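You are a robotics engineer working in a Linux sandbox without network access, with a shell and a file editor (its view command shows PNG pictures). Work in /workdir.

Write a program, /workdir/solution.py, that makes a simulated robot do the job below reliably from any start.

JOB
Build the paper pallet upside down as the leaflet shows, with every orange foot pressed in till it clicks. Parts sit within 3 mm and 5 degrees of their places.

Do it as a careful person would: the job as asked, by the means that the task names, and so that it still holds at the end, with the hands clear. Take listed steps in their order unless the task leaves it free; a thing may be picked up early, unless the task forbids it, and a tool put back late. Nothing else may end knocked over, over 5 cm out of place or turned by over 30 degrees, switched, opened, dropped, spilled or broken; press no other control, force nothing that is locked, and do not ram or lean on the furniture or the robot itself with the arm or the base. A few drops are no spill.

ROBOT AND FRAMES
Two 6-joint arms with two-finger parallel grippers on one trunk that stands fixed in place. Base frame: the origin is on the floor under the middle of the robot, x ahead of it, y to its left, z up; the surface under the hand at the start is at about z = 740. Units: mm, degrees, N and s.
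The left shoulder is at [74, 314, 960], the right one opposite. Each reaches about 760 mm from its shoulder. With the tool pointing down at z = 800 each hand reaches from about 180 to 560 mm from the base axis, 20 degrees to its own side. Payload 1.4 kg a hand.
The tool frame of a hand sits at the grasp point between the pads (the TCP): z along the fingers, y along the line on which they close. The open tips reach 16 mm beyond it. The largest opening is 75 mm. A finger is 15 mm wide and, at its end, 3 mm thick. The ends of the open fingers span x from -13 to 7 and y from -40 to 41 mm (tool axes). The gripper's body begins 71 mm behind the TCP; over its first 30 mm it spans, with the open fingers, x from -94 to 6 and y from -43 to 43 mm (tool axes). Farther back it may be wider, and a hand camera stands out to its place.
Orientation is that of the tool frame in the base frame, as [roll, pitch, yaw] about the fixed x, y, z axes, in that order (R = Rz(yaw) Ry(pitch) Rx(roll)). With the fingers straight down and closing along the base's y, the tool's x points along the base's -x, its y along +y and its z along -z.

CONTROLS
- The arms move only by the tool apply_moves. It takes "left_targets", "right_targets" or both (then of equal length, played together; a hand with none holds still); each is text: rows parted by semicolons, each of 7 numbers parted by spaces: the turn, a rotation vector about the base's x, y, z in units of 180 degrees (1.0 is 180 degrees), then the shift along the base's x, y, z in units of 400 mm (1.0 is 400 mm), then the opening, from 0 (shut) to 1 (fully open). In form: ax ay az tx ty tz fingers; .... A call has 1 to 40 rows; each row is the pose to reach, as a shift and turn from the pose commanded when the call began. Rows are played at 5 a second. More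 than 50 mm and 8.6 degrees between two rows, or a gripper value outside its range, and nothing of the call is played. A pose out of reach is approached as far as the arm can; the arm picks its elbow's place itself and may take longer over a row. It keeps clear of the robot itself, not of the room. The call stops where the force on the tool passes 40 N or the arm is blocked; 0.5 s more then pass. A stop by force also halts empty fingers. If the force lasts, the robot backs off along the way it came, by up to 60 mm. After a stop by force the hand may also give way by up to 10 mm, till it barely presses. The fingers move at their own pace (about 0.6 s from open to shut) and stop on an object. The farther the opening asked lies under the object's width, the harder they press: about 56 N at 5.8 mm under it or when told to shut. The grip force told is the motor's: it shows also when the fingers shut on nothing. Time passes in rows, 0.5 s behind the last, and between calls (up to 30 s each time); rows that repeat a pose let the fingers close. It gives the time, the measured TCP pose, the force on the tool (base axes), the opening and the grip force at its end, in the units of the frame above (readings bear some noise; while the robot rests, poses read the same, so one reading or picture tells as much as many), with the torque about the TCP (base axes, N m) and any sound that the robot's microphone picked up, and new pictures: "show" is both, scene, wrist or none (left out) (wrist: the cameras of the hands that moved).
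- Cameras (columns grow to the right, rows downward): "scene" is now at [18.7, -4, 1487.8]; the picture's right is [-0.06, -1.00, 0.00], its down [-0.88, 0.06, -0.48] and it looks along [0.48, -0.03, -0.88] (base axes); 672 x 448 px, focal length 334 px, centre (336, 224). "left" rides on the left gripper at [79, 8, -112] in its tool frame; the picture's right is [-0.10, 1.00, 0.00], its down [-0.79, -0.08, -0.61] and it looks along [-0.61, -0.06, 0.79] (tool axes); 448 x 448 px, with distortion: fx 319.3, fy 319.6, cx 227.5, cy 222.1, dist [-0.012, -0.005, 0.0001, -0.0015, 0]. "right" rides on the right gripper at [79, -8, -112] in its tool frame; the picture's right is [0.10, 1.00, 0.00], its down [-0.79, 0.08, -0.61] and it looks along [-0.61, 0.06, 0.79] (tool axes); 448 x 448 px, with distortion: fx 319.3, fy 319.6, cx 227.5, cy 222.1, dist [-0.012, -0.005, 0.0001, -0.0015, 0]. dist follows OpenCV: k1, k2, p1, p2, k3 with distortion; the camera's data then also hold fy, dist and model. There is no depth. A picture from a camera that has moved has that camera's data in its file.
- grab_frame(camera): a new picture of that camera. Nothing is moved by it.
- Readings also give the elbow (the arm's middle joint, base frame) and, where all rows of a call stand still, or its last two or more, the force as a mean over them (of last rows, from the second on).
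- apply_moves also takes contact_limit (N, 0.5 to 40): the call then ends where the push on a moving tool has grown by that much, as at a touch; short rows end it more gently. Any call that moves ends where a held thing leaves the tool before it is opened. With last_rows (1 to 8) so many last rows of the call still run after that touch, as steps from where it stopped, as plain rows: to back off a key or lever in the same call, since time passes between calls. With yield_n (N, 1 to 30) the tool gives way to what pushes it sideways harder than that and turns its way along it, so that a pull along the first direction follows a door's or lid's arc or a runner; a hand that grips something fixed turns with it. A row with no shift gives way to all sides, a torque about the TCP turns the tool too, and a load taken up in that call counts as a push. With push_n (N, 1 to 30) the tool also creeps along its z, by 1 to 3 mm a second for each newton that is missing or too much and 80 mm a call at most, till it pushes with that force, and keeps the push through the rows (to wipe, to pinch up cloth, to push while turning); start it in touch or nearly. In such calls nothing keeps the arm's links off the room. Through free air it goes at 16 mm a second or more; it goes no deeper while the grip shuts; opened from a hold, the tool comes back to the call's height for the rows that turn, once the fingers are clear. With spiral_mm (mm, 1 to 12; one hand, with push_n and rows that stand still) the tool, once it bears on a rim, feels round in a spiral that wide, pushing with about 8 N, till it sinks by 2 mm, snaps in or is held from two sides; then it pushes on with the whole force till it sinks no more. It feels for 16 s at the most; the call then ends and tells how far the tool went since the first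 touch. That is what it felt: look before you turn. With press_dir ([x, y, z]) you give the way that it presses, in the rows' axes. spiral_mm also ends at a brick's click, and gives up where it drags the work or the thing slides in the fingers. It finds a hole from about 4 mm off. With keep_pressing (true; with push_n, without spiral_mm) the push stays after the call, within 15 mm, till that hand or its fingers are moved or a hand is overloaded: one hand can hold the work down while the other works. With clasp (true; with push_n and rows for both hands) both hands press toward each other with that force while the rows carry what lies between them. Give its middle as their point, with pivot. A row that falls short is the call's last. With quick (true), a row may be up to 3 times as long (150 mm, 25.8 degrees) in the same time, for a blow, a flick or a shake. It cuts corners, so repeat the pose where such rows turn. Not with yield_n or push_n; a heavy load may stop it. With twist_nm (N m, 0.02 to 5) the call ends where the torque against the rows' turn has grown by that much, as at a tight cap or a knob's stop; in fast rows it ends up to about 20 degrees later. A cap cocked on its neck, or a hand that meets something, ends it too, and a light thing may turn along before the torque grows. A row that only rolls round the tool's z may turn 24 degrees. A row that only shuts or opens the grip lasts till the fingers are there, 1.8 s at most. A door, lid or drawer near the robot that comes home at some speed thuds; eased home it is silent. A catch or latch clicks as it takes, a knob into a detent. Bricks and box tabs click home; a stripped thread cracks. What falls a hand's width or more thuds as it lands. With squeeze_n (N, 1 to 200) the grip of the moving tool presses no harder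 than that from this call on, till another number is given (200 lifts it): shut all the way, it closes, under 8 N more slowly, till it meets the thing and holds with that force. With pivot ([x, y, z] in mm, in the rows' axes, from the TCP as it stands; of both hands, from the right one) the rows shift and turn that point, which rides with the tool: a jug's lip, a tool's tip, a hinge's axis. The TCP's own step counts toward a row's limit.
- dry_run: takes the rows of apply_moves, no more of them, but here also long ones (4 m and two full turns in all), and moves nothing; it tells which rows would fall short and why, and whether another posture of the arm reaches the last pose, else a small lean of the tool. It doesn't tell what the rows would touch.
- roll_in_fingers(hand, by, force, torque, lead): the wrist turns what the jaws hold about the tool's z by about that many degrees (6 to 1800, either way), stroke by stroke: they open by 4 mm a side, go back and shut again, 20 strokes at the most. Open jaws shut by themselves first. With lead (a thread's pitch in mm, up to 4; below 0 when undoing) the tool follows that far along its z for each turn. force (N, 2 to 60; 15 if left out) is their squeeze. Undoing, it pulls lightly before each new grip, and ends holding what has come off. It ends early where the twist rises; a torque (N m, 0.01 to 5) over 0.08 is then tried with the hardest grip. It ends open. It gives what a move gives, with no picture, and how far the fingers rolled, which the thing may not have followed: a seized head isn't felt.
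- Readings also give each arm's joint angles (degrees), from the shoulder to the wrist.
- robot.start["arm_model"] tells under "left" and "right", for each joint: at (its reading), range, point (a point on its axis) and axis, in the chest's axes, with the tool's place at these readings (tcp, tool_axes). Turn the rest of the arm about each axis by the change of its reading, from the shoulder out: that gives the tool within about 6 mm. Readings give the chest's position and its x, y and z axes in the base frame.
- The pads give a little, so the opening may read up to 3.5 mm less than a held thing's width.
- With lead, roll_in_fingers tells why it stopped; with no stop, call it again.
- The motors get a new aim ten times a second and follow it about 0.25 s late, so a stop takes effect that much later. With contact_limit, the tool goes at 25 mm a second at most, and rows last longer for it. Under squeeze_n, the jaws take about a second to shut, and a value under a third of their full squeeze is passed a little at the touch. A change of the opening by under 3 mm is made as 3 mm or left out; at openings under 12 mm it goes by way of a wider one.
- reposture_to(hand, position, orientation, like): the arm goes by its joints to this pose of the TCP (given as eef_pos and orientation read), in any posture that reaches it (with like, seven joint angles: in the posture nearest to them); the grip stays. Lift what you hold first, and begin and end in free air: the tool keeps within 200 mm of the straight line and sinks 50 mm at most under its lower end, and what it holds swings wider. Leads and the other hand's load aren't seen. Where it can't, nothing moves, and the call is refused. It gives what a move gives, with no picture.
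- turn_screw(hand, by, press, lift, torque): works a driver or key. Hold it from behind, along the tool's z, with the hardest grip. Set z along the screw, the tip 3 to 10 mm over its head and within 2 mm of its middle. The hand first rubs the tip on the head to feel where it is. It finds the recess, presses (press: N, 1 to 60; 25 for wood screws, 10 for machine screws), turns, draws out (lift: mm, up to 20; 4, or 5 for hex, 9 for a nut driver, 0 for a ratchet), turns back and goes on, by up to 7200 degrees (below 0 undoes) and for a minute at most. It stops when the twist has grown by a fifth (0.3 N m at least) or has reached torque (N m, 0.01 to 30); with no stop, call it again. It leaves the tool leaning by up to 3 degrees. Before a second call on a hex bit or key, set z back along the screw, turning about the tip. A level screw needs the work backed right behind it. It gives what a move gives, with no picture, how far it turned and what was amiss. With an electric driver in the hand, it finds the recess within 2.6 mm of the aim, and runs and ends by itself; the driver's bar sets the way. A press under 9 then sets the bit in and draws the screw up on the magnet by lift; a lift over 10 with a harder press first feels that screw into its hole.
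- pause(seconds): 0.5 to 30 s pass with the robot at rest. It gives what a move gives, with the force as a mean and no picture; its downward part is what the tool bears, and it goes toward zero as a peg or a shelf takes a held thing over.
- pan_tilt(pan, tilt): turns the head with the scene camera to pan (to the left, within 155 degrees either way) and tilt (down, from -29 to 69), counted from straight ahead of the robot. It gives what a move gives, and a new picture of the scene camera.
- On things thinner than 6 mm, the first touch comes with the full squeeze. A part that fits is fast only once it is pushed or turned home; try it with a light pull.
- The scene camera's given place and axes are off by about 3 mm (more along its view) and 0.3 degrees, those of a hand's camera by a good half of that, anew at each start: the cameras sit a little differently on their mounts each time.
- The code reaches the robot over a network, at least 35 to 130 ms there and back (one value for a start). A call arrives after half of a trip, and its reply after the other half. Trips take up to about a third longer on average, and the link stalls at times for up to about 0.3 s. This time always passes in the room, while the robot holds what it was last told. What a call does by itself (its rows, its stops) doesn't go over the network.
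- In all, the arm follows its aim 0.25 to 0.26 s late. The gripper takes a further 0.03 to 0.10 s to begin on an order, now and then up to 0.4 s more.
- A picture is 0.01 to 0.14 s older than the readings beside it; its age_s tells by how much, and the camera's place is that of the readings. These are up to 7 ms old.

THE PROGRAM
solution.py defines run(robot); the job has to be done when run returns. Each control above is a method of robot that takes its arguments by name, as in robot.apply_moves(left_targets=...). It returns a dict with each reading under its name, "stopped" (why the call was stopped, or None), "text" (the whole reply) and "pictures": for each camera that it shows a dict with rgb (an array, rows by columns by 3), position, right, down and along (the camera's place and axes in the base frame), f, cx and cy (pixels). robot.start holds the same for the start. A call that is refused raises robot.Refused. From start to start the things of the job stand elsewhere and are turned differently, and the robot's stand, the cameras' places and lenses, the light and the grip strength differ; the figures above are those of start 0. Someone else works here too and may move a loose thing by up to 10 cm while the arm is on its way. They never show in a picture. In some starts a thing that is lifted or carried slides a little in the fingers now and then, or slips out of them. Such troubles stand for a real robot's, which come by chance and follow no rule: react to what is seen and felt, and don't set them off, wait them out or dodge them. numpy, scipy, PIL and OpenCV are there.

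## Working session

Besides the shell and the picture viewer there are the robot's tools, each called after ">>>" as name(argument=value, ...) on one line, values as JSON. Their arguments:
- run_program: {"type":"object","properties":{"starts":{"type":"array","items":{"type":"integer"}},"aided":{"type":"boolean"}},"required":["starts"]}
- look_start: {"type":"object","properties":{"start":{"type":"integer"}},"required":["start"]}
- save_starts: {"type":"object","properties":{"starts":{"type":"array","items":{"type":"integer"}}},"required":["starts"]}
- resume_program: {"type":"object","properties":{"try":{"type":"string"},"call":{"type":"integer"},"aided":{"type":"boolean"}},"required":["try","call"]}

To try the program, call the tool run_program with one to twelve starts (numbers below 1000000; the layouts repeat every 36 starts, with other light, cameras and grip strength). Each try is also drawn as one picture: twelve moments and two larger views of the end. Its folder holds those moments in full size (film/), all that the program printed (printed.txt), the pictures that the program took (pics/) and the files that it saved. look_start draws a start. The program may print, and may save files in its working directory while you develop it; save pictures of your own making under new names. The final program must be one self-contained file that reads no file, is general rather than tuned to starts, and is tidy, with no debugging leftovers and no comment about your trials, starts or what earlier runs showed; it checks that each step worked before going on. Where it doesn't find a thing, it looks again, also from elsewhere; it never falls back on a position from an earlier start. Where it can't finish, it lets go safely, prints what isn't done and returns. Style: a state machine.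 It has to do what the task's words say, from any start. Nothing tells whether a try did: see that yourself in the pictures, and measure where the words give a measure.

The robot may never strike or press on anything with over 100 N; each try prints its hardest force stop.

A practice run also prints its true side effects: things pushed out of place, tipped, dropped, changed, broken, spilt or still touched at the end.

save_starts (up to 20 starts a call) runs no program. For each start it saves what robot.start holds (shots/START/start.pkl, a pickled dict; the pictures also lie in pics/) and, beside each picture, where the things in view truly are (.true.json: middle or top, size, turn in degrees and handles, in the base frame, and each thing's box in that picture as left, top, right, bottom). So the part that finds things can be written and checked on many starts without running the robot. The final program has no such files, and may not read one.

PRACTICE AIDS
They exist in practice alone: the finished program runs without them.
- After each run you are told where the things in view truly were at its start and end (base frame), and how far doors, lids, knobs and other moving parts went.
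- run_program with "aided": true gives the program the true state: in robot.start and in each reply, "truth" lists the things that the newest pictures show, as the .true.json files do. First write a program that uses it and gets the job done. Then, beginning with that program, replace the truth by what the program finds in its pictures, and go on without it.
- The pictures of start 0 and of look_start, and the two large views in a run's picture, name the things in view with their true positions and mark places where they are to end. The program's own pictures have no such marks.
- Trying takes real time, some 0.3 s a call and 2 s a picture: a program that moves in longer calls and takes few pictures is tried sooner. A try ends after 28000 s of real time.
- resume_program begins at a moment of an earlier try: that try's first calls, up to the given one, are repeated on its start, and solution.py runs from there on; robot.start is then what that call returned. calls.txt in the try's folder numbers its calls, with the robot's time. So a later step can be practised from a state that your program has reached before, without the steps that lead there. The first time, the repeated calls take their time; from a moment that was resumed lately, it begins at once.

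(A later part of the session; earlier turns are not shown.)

```bash
cd /workdir; ls; wc -l src/*.py dev/*.py; cat src/a_geom.py src/b_arm.py
```

```text
data
dev
pics
runs
shots
solution.py
src
start0
   149 src/a_geom.py
   214 src/b_arm.py
   168 src/c_parts.py
   253 src/d_view.py
   170 src/e_plan.py
   155 src/f_survey.py
   136 src/g_pallet.py
   162 src/h_planner.py
     8 dev/a1.py
    33 dev/c0.py
    18 dev/cal1.py
    45 dev/cal2.py
    36 dev/cal3.py
    16 dev/cal4.py
    32 dev/e1.py
    32 dev/e2.py
    31 dev/e3.py
    34 dev/e4.py
     6 dev/e5.py
    27 dev/e6.py
     9 dev/e7.py
    13 dev/e8.py
    17 dev/g0.py
    15 dev/h1.py
     8 dev/h2.py
    30 dev/k0.py
     6 dev/lib.py
    76 dev/lib0.py
    19 dev/mont.py
    12 dev/p1.py
    29 dev/p2.py
    13 dev/p3.py
    20 dev/p4.py
    21 dev/p5.py
    30 dev/s1.py
    16 dev/s2.py
    16 dev/sheet.py
    11 dev/t1.py
    13 dev/t2.py
     6 dev/t3.py
    75 dev/v0.py
    62 dev/x0.py
    75 dev/x1.py
  2317 total
import math

import cv2
import numpy as np
from scipy.spatial.transform import Rotation

UP = np.array([0.0, 0.0, 1.0])


# ---------------------------------------------------------------- geometry
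# Poses are 4 x 4 matrices; lengths are in mm and angles in degrees.

def unit(v):
    v = np.asarray(v, float)
    return v / np.maximum(np.linalg.norm(v, axis=-1, keepdims=True), 1e-9)


def rot_x(a):
    c, s = math.cos(math.radians(a)), math.sin(math.radians(a))
    return np.array([[1.0, 0, 0], [0, c, -s], [0, s, c]])


def rot_y(a):
    c, s = math.cos(math.radians(a)), math.sin(math.radians(a))
    return np.array([[c, 0, s], [0, 1.0, 0], [-s, 0, c]])


def rot_z(a):
    c, s = math.cos(math.radians(a)), math.sin(math.radians(a))
    return np.array([[c, -s, 0], [s, c, 0], [0, 0, 1.0]])


def rot(vector):
    return cv2.Rodrigues(np.radians(np.asarray(vector, float)))[0]


def turn_of(matrix):
    return Rotation.from_matrix(matrix[:3, :3]).as_rotvec(degrees=True)


def pose(place=(0, 0, 0), turn=None):
    out = np.eye(4)
    out[:3, 3] = place
    if turn is not None:
        out[:3, :3] = turn
    return out


def inverse(T):
    return pose(-T[:3, :3].T @ T[:3, 3], T[:3, :3].T)


def carry(T, points):
    return np.asarray(points, float) @ T[:3, :3].T + T[:3, 3]


def shifted(T, by):
    return pose(T[:3, 3] + by, T[:3, :3])


def nudged(T, twist):
    """T shifted and turned about its origin, both in the outer frame's axes."""
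    return pose(T[:3, 3] + twist[:3], rot(twist[3:]) @ T[:3, :3])


def twist_between(start, end):
    return np.r_[end[:3, 3] - start[:3, 3], turn_of(end[:3, :3] @ start[:3, :3].T)]


def angle_between(a, b):
    return math.degrees(math.acos(min(1.0, max(-1.0, float(unit(a) @ unit(b))))))


def heading(v):
    return math.degrees(math.atan2(v[1], v[0]))


def swing(a, b):
    """The least turn that takes direction a to direction b."""
    return rot(unit(np.cross(a, b)) * angle_between(a, b))


# -------------------------------------------------------------- kinematics

SIDES = {"left": 1, "right": -1}
JOINT_LOW = np.array([-148.0, -88, 2, -88, 2, -118])
JOINT_HIGH = np.array([173.0, 118, 175, 88, 178, 118])
SHOULDER_OUT, UPPER_ARM, FOREARM, WRIST = 20.0, 264.0, np.array([-60.0, 0, 245]), 73.75
TCP_FROM_WRIST = np.array([44.0, 0, 166.57])
FOREARM_LENGTH = float(np.linalg.norm(FOREARM))
FOREARM_BEND = math.degrees(math.atan2(-FOREARM[0], FOREARM[2]))
LONGEST_REACH = UPPER_ARM + FOREARM_LENGTH - 1.8


def arm_base(side):
    return np.array([60.0, 300.0 * SIDES[side], 960.0])


def arm_chain(side, q):
    """The tool's pose and the places of shoulder, elbow and both wrist joints."""
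    sign = SIDES[side]
    plane = rot_z(-sign * q[0])
    shoulder = arm_base(side) + plane[:, 0] * SHOULDER_OUT
    elbow = shoulder + plane @ rot_y(q[1])[:, 2] * UPPER_ARM
    pitch = elbow + plane @ rot_y(q[1] + q[2]) @ FOREARM
    turn = plane @ rot_y(q[1] + q[2] + q[3])
    wrist = pitch + turn[:, 2] * WRIST
    turn = turn @ rot_x(-sign * (q[4] - 90)) @ rot_z(-sign * q[5])
    return pose(wrist + turn @ TCP_FROM_WRIST, turn), np.array([shoulder, elbow, pitch, wrist])


def forward(side, q):
    return arm_chain(side, q)[0]


def arm_plane(side, T):
    """For tool poses: the arm's azimuth, the wrist's pitch, and how far out and up the forearm's end lies."""
    R = T[..., :3, :3]
    wrist = T[..., :3, 3] - R @ TCP_FROM_WRIST - arm_base(side)
    azimuth = np.arctan2(wrist[..., 1], wrist[..., 0])
    pitch = np.arctan2(R[..., 0, 2] * np.cos(azimuth) + R[..., 1, 2] * np.sin(azimuth), R[..., 2, 2]) % (2 * np.pi)
    out = np.hypot(wrist[..., 0], wrist[..., 1]) - SHOULDER_OUT - WRIST * np.sin(pitch)
    return azimuth, pitch, out, wrist[..., 2] - WRIST * np.cos(pitch)


def overreach(side, T):
    """The shifts by which tool poses lie beyond the arm's reach."""
    azimuth, _, out, up = arm_plane(side, T)
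    excess = np.maximum(1 - LONGEST_REACH / np.hypot(out, up), 0)
    return np.stack([out * np.cos(azimuth), out * np.sin(azimuth), up], axis=-1) * excess[..., None]


def backward(side, T):
    """Joint angles, elbow up, for a tool pose or a stack of them; beyond reach the arm falls short."""
    sign = SIDES[side]
    azimuth, pitch, out, up = arm_plane(side, T)
    across = T[..., 1, :3] * np.cos(azimuth)[..., None] - T[..., 0, :3] * np.sin(azimuth)[..., None]
    span = np.clip(np.hypot(out, up), 50, LONGEST_REACH)
    elbow = np.arccos((span ** 2 - UPPER_ARM ** 2 - FOREARM_LENGTH ** 2) / (2 * UPPER_ARM * FOREARM_LENGTH))
    shoulder = np.arctan2(out, up) - np.arctan2(FOREARM_LENGTH * np.sin(elbow), UPPER_ARM + FOREARM_LENGTH * np.cos(elbow))
    elbow = elbow + math.radians(FOREARM_BEND)
    return np.degrees(np.stack([-sign * azimuth, shoulder, elbow, pitch - shoulder - elbow,
                                np.pi / 2 + sign * np.arcsin(np.clip(across[..., 2], -1, 1)),
                                -sign * np.arctan2(across[..., 0], across[..., 1])], axis=-1))


def joint_room(q):
    """Degrees left to the nearest joint stop."""
    return np.minimum(q - JOINT_LOW, JOINT_HIGH - q).min(axis=-1)


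# --------------------------------------------------------------------- arm

class Calibration:
    """Kalman filter on how the true tool pose differs from the one that is read.

    State: joint offsets (6), passing joint errors (6), base shift and tilt (6),
    tool shift and turn (6) and sag of shoulder, elbow and wrist (3).
    """

    PASSING = slice(6, 12)
    SPREAD = np.r_[1, 1.5, 2, 2, 2, 3, [0.18] * 6, 6, 6, 3, 0.3, 0.3, 0.01, 2, 2, 2, 0.3, 0.3, 0.01, 1, 1, 0.7]
    BACKLASH = np.array([0.17, 0.07, 0.07, 0.09, 0.09, 0.09])

    def __init__(self, side):
        self.side = side
        self.x = np.zeros(len(self.SPREAD))
        self.P = np.diag(self.SPREAD ** 2)

    def _joint_errors(self, q, way, x):
        sag = np.sin(np.radians(np.cumsum(q[1:4]) - [0, FOREARM_BEND, 0]))
        return x[:6] + x[self.PASSING] - self.BACKLASH * way + np.r_[0, x[24:27] * sag, 0, 0]

    def _frames(self, x):
        base = pose(arm_base(self.side))
        return nudged(base, x[12:18]) @ inverse(base), nudged(np.eye(4), x[18:24])

    def tool(self, q, way=0, x=None):
        """True tool pose at the readings q, reached with the joints moving that way."""
        x = self.x if x is None else x
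        base, tool = self._frames(x)
        return base @ forward(self.side, q + self._joint_errors(q, way, x)) @ tool

    def nominal(self, T):
        base, tool = self._frames(self.x)
        return inverse(base) @ T @ inverse(tool)

    def joints(self, T):
        """The readings at which the tool truly has the pose T (or a stack of poses)."""
        true = backward(self.side, self.nominal(T))
        sag = np.sin(np.radians(np.cumsum(true[..., 1:4], axis=-1) - [0, FOREARM_BEND, 0]))
        q = true - self.x[:6] - self.x[self.PASSING]
        q[..., 1:4] -= self.x[24:27] * sag
        return q

    def travelled(self, by):
        keep = np.ones(len(self.x))
        keep[self.PASSING] = np.exp(-np.abs(by).max() / 40 - np.minimum(np.abs(by), 1) * 0.1)
        self.x *= keep
        self.P = self.P * np.outer(keep, keep) + np.diag((1 - keep ** 2) * self.SPREAD ** 2)

    def _slope(self, q, way):
        here = self.tool(q, way)
        steps = np.eye(len(self.x)) * 0.01
        return np.array([twist_between(here, self.tool(q, way, self.x + s)) for s in steps]).T / 0.01

    def doubt(self, q, way):
        slope = self._slope(q, way)
        return slope @ self.P @ slope.T

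    def learn(self, q, way, seen, doubt_after):
        """Takes in a tool pose and its covariance that were fitted from the present doubt."""
        slope = self._slope(q, way)
        before = slope @ self.P @ slope.T
        gain = self.P @ slope.T @ np.linalg.inv(before)
        for _ in range(3):
            self.x = self.x + gain @ twist_between(self.tool(q, way), seen)
        self.P = self.P - gain @ (before - doubt_after) @ gain.T


class Mishap(Exception):
    """A step did not go as meant."""


class Link:
    """The robot's controls, with the last readings and all that was heard."""

    def __init__(self, robot):
        self.robot, self.reply, self.sounds, self.arms = robot, robot.start, [], []

    def call(self, name, **arguments):
        reply = getattr(self.robot, name)(**arguments)
        logcall(name, arguments, reply)  #DEV
        if reply.get("heard"):
            self.sounds.append(str(reply["heard"]))
        if "left_eef_pos" in reply:
            self.reply = reply
            for arm in self.arms:
                arm.refresh()
        return reply

    def view(self, camera):
        return View(self.call("grab_frame", camera=camera)["pictures"][camera])


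class Arm:
    """Moves one arm by true tool poses, leading each joint by what its friction holds back."""

    STIFFNESS = np.array([80.0, 80, 80, 40, 40, 40])

    def __init__(self, link, side):
        self.link, self.side = link, side
        self.calibration = Calibration(side)
        self.q = self._read_joints()
        self.aim, self.aim_known = self.q.copy(), True
        self.way = np.zeros(6)
        self.bias = np.array([0, -0.2, -0.1, -0.1, 0, 0])
        self.drag = np.array([0.45, 1.2, 0.8, 0.8, 0.65, 0.6])
        self.opening = 75.0
        link.arms.append(self)

    def _read_joints(self):
        return np.delete(np.array(self.link.reply[self.side + "_joint angles"], float), 2)

    def refresh(self):
        """Takes the joints from the pose reading, which is finer than the joint readings."""
        read = self._read_joints()
        fine = backward(self.side, self.read_pose())
        q = np.clip(fine, read - 0.06, read + 0.06) if np.all(np.abs(fine - read) < 1) else read
        self.calibration.travelled(np.where(np.abs(q - self.q) > 0.1, q - self.q, 0))
        self.way = np.clip(self.way + (q - self.q) / 0.2, -1, 1)
        self.q = q

    def read_pose(self):
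        reply = self.link.reply
        turn = Rotation.from_euler("xyz", reply[self.side + "_orientation"], degrees=True)
        return pose(reply[self.side + "_eef_pos"], turn.as_matrix())

    @property
    def tool(self):
        return self.calibration.tool(self.q, self.way)

    @property
    def width(self):
        return self.link.reply[self.side + "_width"]

    @property
    def force(self):
        return np.array(self.link.reply[self.side + "_force"])

    def _rows_between(self, last, aim):
        count = 1
        while True:
            rows = [last + (aim - last) * k / count for k in range(count + 1)]
            poses = [forward(self.side, row) for row in rows]
            steps = np.array([twist_between(a, b) for a, b in zip(poses, poses[1:])])
            excess = max(np.linalg.norm(steps[:, :3], axis=1).max() / 48, np.linalg.norm(steps[:, 3:], axis=1).max() / 8.4)
            if excess <= 1:
                return rows[1:]
            count = max(count + 1, int(count * excess))

    def play(self, aims, **options):
        """Plays joint aims as rows."""
        rows = [row for last, aim in zip([self.aim] + list(aims), aims) for row in self._rows_between(last, aim)]
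        for first in range(0, len(rows), 40):
            batch, origin = rows[first:first + 40], forward(self.side, self.aim)
            steps = [twist_between(origin, forward(self.side, aim)) for aim in batch]
            text = "; ".join(" ".join("%.5f" % v for v in (*s[3:] / 180, *s[:3] / 400, self.opening / 75)) for s in steps)
            reply = self.link.call("apply_moves", **{self.side + "_targets": text}, **options)
            self.aim = batch[-1]
            if reply["stopped"] or any("out of reach" in key for key in reply):
                self.aim, self.aim_known = self.q + self.bias, False
                raise Mishap("the %s arm stopped: %s" % (self.side, reply["stopped"] or "out of reach"))

    def lead(self, q):
        """How far each joint's aim has to run ahead of it; the shoulder rubs harder the more it bears."""
        out = np.linalg.norm(arm_chain(self.side, q)[1][3, :2] - arm_base(self.side)[:2])
        return self.drag * [1, max(out, 230) / 340, 1, 1, 1, 1]

    def follow(self, path, rest=1, free=True):
        """Leads the joints through these angles; in free air it learns from where they come to rest."""
        play = self.calibration.BACKLASH
        aims, last, way = [], self.q - play * self.way, self.way * 0.6
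        for q in path:
            moving = np.abs(q - last) > 0.08
            way, last = np.where(moving, np.sign(q - last), way), np.where(moving, q, last)
            aims.append(np.clip(last + self.bias + way * (self.lead(q) + play), JOINT_LOW + 0.3, JOINT_HIGH - 0.3))
        self.play(aims + aims[-1:] * rest)
        if free and self.aim_known:
            miss = np.where(np.abs(way) == 1, np.clip(last + way * play - self.q, -1, 1), 0)
            self.bias += 0.3 * miss
            self.drag = np.clip(self.drag + 0.08 * way * miss, 0.2, 1.8)
        elif free:
            self.aim, self.aim_known = self.q + self.bias + way * self.lead(self.q), True

    def line(self, start, goal, step):
        """Joint angles along the straight way between two tool poses."""
        twist = twist_between(start, goal)
        count = int(max(np.linalg.norm(twist[:3]), 4 * np.linalg.norm(twist[3:])) / step) + 1
        return list(self.calibration.joints(np.array([nudged(start, twist * k / count) for k in range(1, count + 1)])))

    def glide(self, goal, step=12.0, free=True):
        self.follow(self.line(self.tool, goal, step), free=free)

    def descend(self, goal, height):
        """Comes down to a pose from this height, each time in the same way, so that its miss repeats."""
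        top = raised(goal, height)
        rise = self.line(self.tool, raised(self.tool, max(0.0, top[2, 3] - self.tool[2, 3])), 12)
        way_down = self.line(top, goal, 3.5)
        start = self.calibration.joints(top)
        still = np.abs(way_down[-1] - start) < 0.4
        aside = start - 0.8 * still * np.where(way_down[-1] - start < -0.05, -1, 1)
        self.follow(rise + [aside, aside, start] + way_down, free=False)

    def bearing(self, force):
        """The change of the joints' aims that makes the tool bear down with this force where it stands."""
        here = forward(self.side, self.q)
        rises = np.array([forward(self.side, self.q + step)[2, 3] - here[2, 3] for step in np.eye(6) * 0.01])
        return np.degrees(-force * rises / 1000 / math.radians(0.01) / self.STIFFNESS)

    def grip(self, opening, rows=4, **options):
        self.opening = opening
        self.play([self.aim] * rows, **options)
```

```bash
cd /workdir; cat src/c_parts.py src/d_view.py
```

```text
# ------------------------------------------------------------------- parts
# Each part's frame lies in its middle. Solids are (half sizes, centre height, round).

TABLE = 740.0
CORE_RADIUS, CORE_BORE, CORE_HALF = 22.0, 18.0, 30.0
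SHAFT_RADIUS, FLANGE_RADIUS, FOOT_HALF, FLANGE_UNDER = 17.0, 24.0, 41.0, 29.0
DECK_HALF, RUNNER_HALF = np.array([200.0, 150, 10]), np.array([150.0, 29, 8])
COLUMNS, HOLE_OUT = (-160.0, 0.0, 160.0), 110.0
RECESS_DEPTH, RECESS_RADIUS, DISC_RADIUS = 10.0, 23.0, 16.3
RUNNER_HOLE, RUNNER_BORE_DEPTH = 18.0, 6.0

SOLIDS = {
    "deck": [(DECK_HALF, 0.0, False)],
    "runner": [(RUNNER_HALF, 0.0, False)],
    "core": [(np.array([CORE_RADIUS, CORE_RADIUS, CORE_HALF]), 0.0, True)],
    "foot": [(np.array([SHAFT_RADIUS, SHAFT_RADIUS, 35.0]), -6.0, True),
             (np.array([FLANGE_RADIUS, FLANGE_RADIUS, 6.0]), 35.0, True)],
}

# Kinds of edge, by what tells their inner side from their outer side.
WARM, BRIGHT, DISC, ORANGE, PALE, TUBE = range(6)


def circle(centre, radius, count, kind, inward=False):
    angle = (np.arange(count) + 0.5) * 2 * np.pi / count
    out = np.c_[np.cos(angle), np.sin(angle), np.zeros(count)]
    return np.c_[centre + radius * out, np.cross(UP, out), -out if inward else out, np.full(count, kind)]


def segment(start, end, outward, spacing, kind):
    start, end = np.asarray(start, float), np.asarray(end, float)
    count = max(2, int(np.linalg.norm(end - start) / spacing))
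    along = (np.arange(count)[:, None] + 0.5) / count
    return np.c_[start + (end - start) * along, np.tile(np.r_[unit(end - start), unit(outward), kind], (count, 1))]


def rays_hit(solids, eye, points, grow=0.0, beyond=np.inf):
    """Which rays from the eye meet the solids, no farther than so much beyond their point."""
    way = points - eye
    reach = 1 + beyond / np.linalg.norm(way, axis=1)
    way = np.where(np.abs(way) < 1e-6, 1e-6, way)
    hit = np.zeros(len(points), bool)
    for half, height, is_round in solids:
        origin = eye - [0, 0, height]
        a, b = (-half - grow - origin) / way, (half + grow - origin) / way
        near, far = np.minimum(a, b).max(axis=1), np.maximum(a, b).min(axis=1)
        if is_round:
            square = (way[:, :2] ** 2).sum(axis=1)
            middle = -(way[:, :2] @ origin[:2]) / square
            room = middle ** 2 - (origin[:2] @ origin[:2] - (half[0] + grow) ** 2) / square
            span = np.sqrt(np.maximum(room, 0))
            near, far = np.maximum(near, middle - span), np.minimum(far, middle + span)
        hit |= (near < far) & (far > 0) & (near < reach)
    return hit


class Part:
    """A thing on the table: its kind, its pose and the solids that it fills."""

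    def __init__(self, kind, at, solids=None):
        self.kind, self.at = kind, at
        self.solids = solids or SOLIDS[kind]
        self.failures = 0

    @property
    def place(self):
        return self.at[:3, 3]

    @property
    def axis(self):
        return self.at[:3, 2]

    def distance(self, points):
        """Signed distance of points from the part's surface."""
        local = (points - self.place) @ self.at[:3, :3]
        best = np.inf
        for half, height, is_round in self.solids:
            gap = np.abs(local - [0, 0, height]) - half
            if is_round:
                gap = np.stack([np.hypot(local[..., 0], local[..., 1]) - half[0], gap[..., 2]], axis=-1)
            best = np.minimum(best, np.linalg.norm(np.maximum(gap, 0), axis=-1) + np.minimum(gap.max(axis=-1), 0))
        return best

    def hulls(self):
        """For each solid, points whose convex hull it is."""
        out = []
        for half, height, is_round in self.solids:
            ring = circle(0, 1, 16, 0)[:, :2] if is_round else np.array([[1, 1], [1, -1], [-1, 1], [-1, -1]])
            points = np.array([(x, y, z) for x, y in ring for z in (-1, 1)]) * half + height * UP
            out.append(carry(self.at, points))
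        return out

    @property
    def bottom(self):
        return min(hull[:, 2].min() for hull in self.hulls())

    def bounds(self):
        """The lowest and the highest corner of a box round the part."""
        half = np.max([half + abs(height) * UP for half, height, _ in self.solids], axis=0)
        reach = np.abs(self.at[:3, :3]) @ half
        return self.place - reach, self.place + reach

    def hides(self, eye, points, grow, beyond):
        back = inverse(self.at)
        return rays_hit(self.solids, carry(back, eye), carry(back, points), grow, beyond)

    def edges(self, eye):
        """Points, directions, outward normals and kinds of the edges seen from the eye."""
        local_eye = carry(inverse(self.at), eye)
        rows = getattr(self, "_%s_edges" % self.kind)(local_eye)
        turn = self.at[:3, :3].T
        points, along = carry(self.at, rows[:, :3]), rows[:, 3:6] @ turn
        normal = unit(np.cross(points - eye, along))
        normal *= np.where((normal * (rows[:, 6:9] @ turn)).sum(axis=1) < 0, -1, 1)[:, None]
        return points, along, normal, rows[:, 9].astype(int)

    @staticmethod
    def _board_edges(half, eye, spacing, free_kind):
        rows = []
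        for out in np.array([[1.0, 0, 0], [-1, 0, 0], [0, 1, 0], [0, -1, 0]]):
            middle, run = (out + UP) * half, np.cross(UP, out) * (half - 3)
            wall_seen = (eye - middle) @ out > 0.1 * abs(eye[2])
            rows.append(segment(middle - run, middle + run, out, spacing, BRIGHT if wall_seen else free_kind))
        return rows

    def _deck_edges(self, eye):
        rows = self._board_edges(DECK_HALF, eye, 10, WARM)
        for hole in [np.array([x, y, DECK_HALF[2]]) for x in COLUMNS for y in (-HOLE_OUT, HOLE_OUT)]:
            disc = circle(hole - RECESS_DEPTH * UP, DISC_RADIUS, 24, DISC, inward=True)
            at_mouth = disc[:, :3] + (eye - disc[:, :3]) * RECESS_DEPTH / (eye[2] - disc[0, 2])
            rows.append(disc[np.linalg.norm(at_mouth - hole, axis=1) < RECESS_RADIUS - 1.5])
        return np.vstack(rows)

    def _runner_edges(self, eye):
        rows = self._board_edges(RUNNER_HALF, eye, 6, PALE)
        for x in (-HOLE_OUT, HOLE_OUT):
            rim = circle(np.array([x, 0, RUNNER_HALF[2]]), RUNNER_HOLE + 1, 24, PALE, inward=True)
            rows.append(rim)
        return np.vstack(rows)

    def _outline(self, eye, rims, tubes, kind):
        """The outline of a round part with these rims (height, radius) and walls (from, to, radius)."""
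        rows = [circle(height * UP, radius, 32, kind) for height, radius in rims]
        away = max(np.hypot(eye[0], eye[1]), 1e-6)
        for low, high, radius in tubes:
            if away > radius + 1:
                for sense in (-1, 1):
                    out = rot_z(heading(eye) + sense * math.degrees(math.acos(radius / away)))[:, 0]
                    rows.append(segment(radius * out + low * UP, radius * out + high * UP, out, 4, kind))
        rows = np.vstack(rows)
        normal = unit(np.cross(rows[:, :3] - eye, rows[:, 3:6]))
        normal *= np.sign((normal * (rows[:, :3] - np.clip(rows[:, 2:3], -25, 35) * UP)).sum(axis=1))[:, None]
        rows[:, 6:9] = normal
        return rows[~rays_hit(self.solids, eye, rows[:, :3] + 1.4 * normal)]

    def _core_edges(self, eye):
        rows = [self._outline(eye, [(-CORE_HALF, CORE_RADIUS), (CORE_HALF, CORE_RADIUS)],
                              [(-CORE_HALF, CORE_HALF, CORE_RADIUS)], TUBE)]
        if abs(eye[2]) - CORE_HALF > 0.3 * np.hypot(eye[0], eye[1]):
            rows.append(circle(np.sign(eye[2]) * CORE_HALF * UP, CORE_BORE, 28, BRIGHT, inward=True))
        return np.vstack(rows)

    def _foot_edges(self, eye):
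        rims = [(-FOOT_HALF, SHAFT_RADIUS - 1.5), (FLANGE_UNDER, FLANGE_RADIUS), (FOOT_HALF - 1, FLANGE_RADIUS - 0.3)]
        tubes = [(-FOOT_HALF + 4, FLANGE_UNDER, SHAFT_RADIUS), (FLANGE_UNDER, FOOT_HALF - 1, FLANGE_RADIUS)]
        return self._outline(eye, rims, tubes, ORANGE)


# ---------------------------------------------------------------- pictures

def paint(plane, pixels, value):
    """Fills the convex hull of these pixels."""
    cv2.fillConvexPoly(plane, cv2.convexHull(np.round(pixels * 8).astype(np.int32)), value, shift=3)


class View:
    """A picture with its camera's lens and pose, and its colours made independent of brightness."""

    def __init__(self, picture):
        axes = np.array([picture["right"], picture["down"], picture["along"]], float).T
        self.camera = pose(picture["position"], Rotation.from_matrix(axes).as_matrix())
        self.focus = float(picture["f"])
        self.lens = np.array([[self.focus, 0, picture["cx"]], [0, picture.get("fy", self.focus), picture["cy"]], [0, 0, 1]])
        self.bend = np.array(picture.get("dist", np.zeros(5)), float)
        self.rgb = self._balanced(cv2.GaussianBlur(np.asarray(picture["rgb"], np.float32), (0, 0), 0.6))
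        self.free = np.zeros(self.rgb.shape[:2], np.uint8)
        self.free[2:-2, 2:-2] = 1
        log = np.log(self.rgb + 6)
        self.warmth = log[..., 0] - log[..., 2]
        self.redness = log[..., 0] - log[..., 1]
        self.light = log[..., 1]

    @staticmethod
    def _balanced(rgb):
        """Takes out the colour cast, as far as the blue table shows it."""
        red, green, blue = np.log(rgb[::3, ::3].reshape(-1, 3).T + 6)
        table = (red - blue < -0.1) & (red - green < -0.03) & (green > 3.3)
        if table.sum() < 600:
            return rgb
        warmer = np.clip(-0.37 - np.percentile((red - blue)[table], 25), -0.08, 0.2)
        redder = np.clip(-0.19 - np.percentile((red - green)[table], 25), -0.04, 0.08)
        return rgb * np.exp([redder, 0, redder - warmer]).astype(np.float32)

    @property
    def eye(self):
        return self.camera[:3, 3]

    def pixels(self, points):
        local = (points - self.eye) @ self.camera[:3, :3]
        depth = np.maximum(local[..., 2], 1)
        x, y = np.clip(local[..., 0] / depth, -2, 2), np.clip(local[..., 1] / depth, -2, 2)
        k1, k2, p1, p2, k3 = self.bend
        r = x * x + y * y
        scale = 1 + r * (k1 + r * (k2 + r * k3))
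        bent = np.stack([x * scale + 2 * p1 * x * y + p2 * (r + 2 * x * x),
                         y * scale + 2 * p2 * x * y + p1 * (r + 2 * y * y)], axis=-1)
        return bent * np.diag(self.lens)[:2] + self.lens[:2, 2]

    def rays(self, pixels):
        flat = cv2.undistortPoints(np.asarray(pixels, float).reshape(-1, 1, 2), self.lens, self.bend)[:, 0]
        return unit(np.c_[flat, np.ones(len(flat))]) @ self.camera[:3, :3].T

    def on_level(self, pixels, height):
        rays = self.rays(pixels)
        return self.eye + rays * ((height - self.eye[2]) / np.minimum(rays[:, 2], -0.05))[:, None]

    @staticmethod
    def sample(plane, pixels, mode=cv2.INTER_LINEAR):
        grid = np.ascontiguousarray(pixels if pixels.ndim == 3 else pixels[None], np.float32)
        values = cv2.remap(plane, grid, None, mode)
        return values if pixels.ndim == 3 else values[0]

    def sees(self, pixels):
        return self.sample(self.free, pixels, cv2.INTER_NEAREST) > 0

    def edge_offsets(self, points, normals, kinds, reach):
        """Seeks each edge across its run. Gives which were found, and how far outward they lie, in pixels."""
        at = self.pixels(points)
        out = unit(self.pixels(points + 0.1 * normals) - at)
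        steps = np.arange(-reach - 2.5, reach + 2.6, 0.5)
        line = at[:, None] + out[:, None] * steps[:, None]
        beside = np.c_[-out[:, 1], out[:, 0]][:, None]
        profile = sum(self.sample(self.rgb, line + k * beside) for k in (-1, 0, 1)) / 3
        free = self.sees(line)
        inner = (profile[:, :-10] + profile[:, 1:-9] + profile[:, 2:-8] + profile[:, 3:-7]) / 4
        outer = (profile[:, 7:-3] + profile[:, 8:-2] + profile[:, 9:-1] + profile[:, 10:]) / 4
        score = edge_scores(np.log(inner + 6), np.log(outer + 6), kinds) * (free[:, :-10] & free[:, 10:])
        best = (score * (1 - 0.4 * (steps[5:-5] / reach) ** 2)).argmax(axis=1)
        each = np.arange(len(points))
        slope = ((profile[:, :-2] - profile[:, 2:]) * (inner - outer)[each, best][:, None]).sum(axis=2)
        near = best[:, None] + 4 + np.arange(-3, 4)
        weight = np.maximum(slope[each[:, None], near], 0) ** 2 + 1e-9
        offset = (weight * steps[1:-1][near]).sum(axis=1) / weight.sum(axis=1)
        found = self.rays(at + out * offset[:, None])
        return score[each, best] > 0.12, self.focus * (found * normals).sum(axis=1)


def ramp(value, low, high):
    return np.clip((value - low) / (high - low), 0, 1)


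def edge_scores(inner, outer, kinds):
    """How well the step between two log colours suits each kind of edge."""
    step = inner - outer
    warmer, redder, brighter = step[..., 0] - step[..., 2], step[..., 0] - step[..., 1], step[..., 1]
    warmth, redness = inner[..., 0] - inner[..., 2], inner[..., 0] - inner[..., 1]
    card = ramp(warmth, 0.1, 0.3) * ramp(redness, 0.62, 0.5)
    choices = {
        WARM: card * (0.8 * warmer + 0.3 * step[..., 0]),
        BRIGHT: card * brighter,
        DISC: card * warmer,
        ORANGE: ramp(redness, 0.35, 0.5) * 1.5 * redder,
        PALE: card * (0.8 * brighter + 0.25 * step[..., 0]),
        TUBE: card * np.maximum(warmer, 0.6 * np.abs(brighter) + np.abs(redder)),
    }
    return np.choose(kinds[:, None], [choices[kind] for kind in range(6)])


class Freedom:
    """A way in which parts may lie off their assumed poses: twists about a centre, scaled to one sigma."""

    def __init__(self, parts, centre, twists):
        self.parts, self.centre, self.twists = parts, np.array(centre, float), np.array(twists, float).reshape(-1, 6).T

    @classmethod
    def level(cls, parts, shift, turn, lift=0.0, tilt=0.0):
        spread = np.diag([shift, shift, lift, tilt, tilt, turn])
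        return cls(parts, parts[0].place, spread[np.diag(spread) > 0])

    def motion(self, amounts):
        return nudged(pose(self.centre), self.twists @ amounts) @ pose(-self.centre)

    def velocities(self, points):
        turns = np.radians(self.twists[3:].T)
        return self.twists[:3].T + np.cross(turns, (points - self.centre)[:, None])


class Fit:
    """Fits the edges of parts to a picture. A freedom whose parts are None belongs to the camera."""

    EDGE_NOISE = 0.8

    def __init__(self, view, parts, freedoms, screens=()):
        self.view, self.parts, self.freedoms, self.screens = view, parts, freedoms, list(screens)
        self.first_camera = view.camera.copy()
        self.first_poses = [part.at.copy() for part in parts]
        ends = np.cumsum([0] + [f.twists.shape[1] for f in freedoms])
        self.spans = [slice(a, b) for a, b in zip(ends, ends[1:])]
        self.amounts = np.zeros(ends[-1])
        self.doubt = np.eye(ends[-1])
        self.shown, self.matched = np.zeros(len(parts)), np.zeros(len(parts))

    def apply(self, amounts):
        self.amounts = amounts
        self.view.camera = self.first_camera
        for part, at in zip(self.parts, self.first_poses):
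            part.at = at
        for freedom, span in list(zip(self.freedoms, self.spans))[::-1]:
            motion = freedom.motion(amounts[span])
            if freedom.parts is None:
                self.view.camera = motion @ self.view.camera
            for part in freedom.parts or ():
                part.at = motion @ part.at

    def undo(self):
        self.apply(np.zeros(len(self.amounts)))

    def visible_edges(self):
        """Edge points in sight with their normals, kinds, parts' numbers and velocities per freedom."""
        eye, found = self.view.eye, []
        for number, part in enumerate(self.parts):
            points, _, normals, kinds = part.edges(eye)
            keep = self.view.sees(self.view.pixels(points)) if len(points) else np.zeros(0, bool)
            if not keep.any():
                continue
            points, normals, kinds = points[keep], normals[keep], kinds[keep]
            keep = np.ones(len(points), bool)
            for other in self.parts + self.screens:
                if other is not part:
                    alike = other.kind == part.kind and part.kind != "runner"
                    keep &= ~other.hides(eye, points, -0.5 if other.kind == "deck" else 1.5, np.inf if alike else -2.5)
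            speeds = np.zeros((len(points), len(self.amounts), 3))
            for freedom, span in zip(self.freedoms, self.spans):
                if freedom.parts is None:
                    speeds[:, span] = -freedom.velocities(points)
                elif part in freedom.parts:
                    speeds[:, span] = freedom.velocities(points)
            found.append([a[keep] for a in (points, normals, kinds, np.full(len(points), number), speeds)])
        if sum(len(f[0]) for f in found) < 6:
            return None
        return [np.concatenate(column) for column in zip(*found)]

    def search(self, blur=3.0, rounds=6):
        """Finds the rough match from far off, by the colours on either side of the edges."""
        view, random = self.view, np.random.default_rng(0)
        planes = np.dstack([ramp(view.warmth, 0.15, 0.45) * ramp(view.redness, 0.62, 0.5), ramp(view.redness, 0.45, 0.6),
                            0.7 * view.light]).astype(np.float32)
        weights = {WARM: (1, 0, 0.2), BRIGHT: (0.3, 0, 0.8), DISC: (1, 0, 0), ORANGE: (0, 1, 0),
                   PALE: (0.5, 0, 0.8), TUBE: (1, 0, 0)}
        weights = np.array([weights[kind] for kind in range(6)], np.float32)
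        best = self.amounts[None] + random.normal(size=(900, len(self.amounts)))
        best[0] = self.amounts
        for round_ in range(rounds):
            edges = self.visible_edges()
            if edges is None:
                return self
            points, normals, kinds, _, speeds = edges
            width = max(1.0, blur * 0.8 ** round_)
            soft = cv2.GaussianBlur(planes, (0, 0), width * 0.7)
            out = unit(view.pixels(points + 0.1 * normals) - view.pixels(points)) * (width + 0.5)
            at = view.pixels(points + np.tensordot(best - self.amounts, speeds, (1, 1)))
            step = ((view.sample(soft, at - out) - view.sample(soft, at + out)) * weights[kinds]).sum(axis=2)
            score = (np.clip(step, -0.3, 0.7) * (view.sees(at - out) & view.sees(at + out))).sum(axis=1)
            best = best[np.argsort(0.25 * (best ** 2).sum(axis=1) - score)[:16]]
            self.apply(best[0])
            picks = random.integers(0, 16, (3, 250))
            best = np.vstack([best, best[picks[0]] + 0.6 * (best[picks[1]] - best[picks[2]])
                              + random.normal(size=(250, len(self.amounts))) * 0.25 * 0.6 ** round_])
        return self

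    def refine(self, reaches=(6, 4, 3, 2, 2)):
        """Robust least squares on the edges found within these numbers of pixels."""
        prior = np.eye(len(self.amounts))
        for reach in reaches:
            edges = self.visible_edges()
            if edges is None:
                self.shown[:], self.matched[:], self.doubt = 0, 0, prior
                break
            points, normals, kinds, owners, speeds = edges
            found, offsets = self.view.edge_offsets(points, normals, kinds, reach)
            scale = self.view.focus / np.linalg.norm(points - self.view.eye, axis=1)
            slopes = (speeds * normals[:, None]).sum(axis=2) * scale[:, None]
            step = np.zeros(len(self.amounts))
            for width in (reach, reach * 0.6, reach * 0.4, max(reach * 0.3, 1.0)):
                weight = found / (1 + ((offsets - slopes @ step) / width) ** 2) ** 2 / self.EDGE_NOISE ** 2
                self.doubt = np.linalg.inv(slopes.T @ (slopes * weight[:, None]) + prior)
                step = self.doubt @ (slopes.T @ (weight * offsets) - self.amounts)
            self.apply(self.amounts + step)
            good = found & (np.abs(offsets - slopes @ step) < 1.0)
            self.shown = np.bincount(owners, minlength=len(self.parts))
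            self.matched = np.bincount(owners, good, len(self.parts))
            self.debug = (points, normals, kinds, owners, found, offsets - slopes @ step)  #DEV
        return self

    def share(self, part):
        """The share of the part's visible edges that were matched."""
        number = self.parts.index(part)
        return self.matched[number] / max(self.shown[number], 8)

    def count(self, part):
        return self.matched[self.parts.index(part)]

    def contradicts(self, part):
        """Whether much of the part should be in sight, and isn't there."""
        return self.shown[self.parts.index(part)] >= 25 and self.share(part) < 0.35

    def covariance(self, freedom):
        span = self.spans[self.freedoms.index(freedom)]
        return freedom.twists @ self.doubt[span, span] @ freedom.twists.T
```

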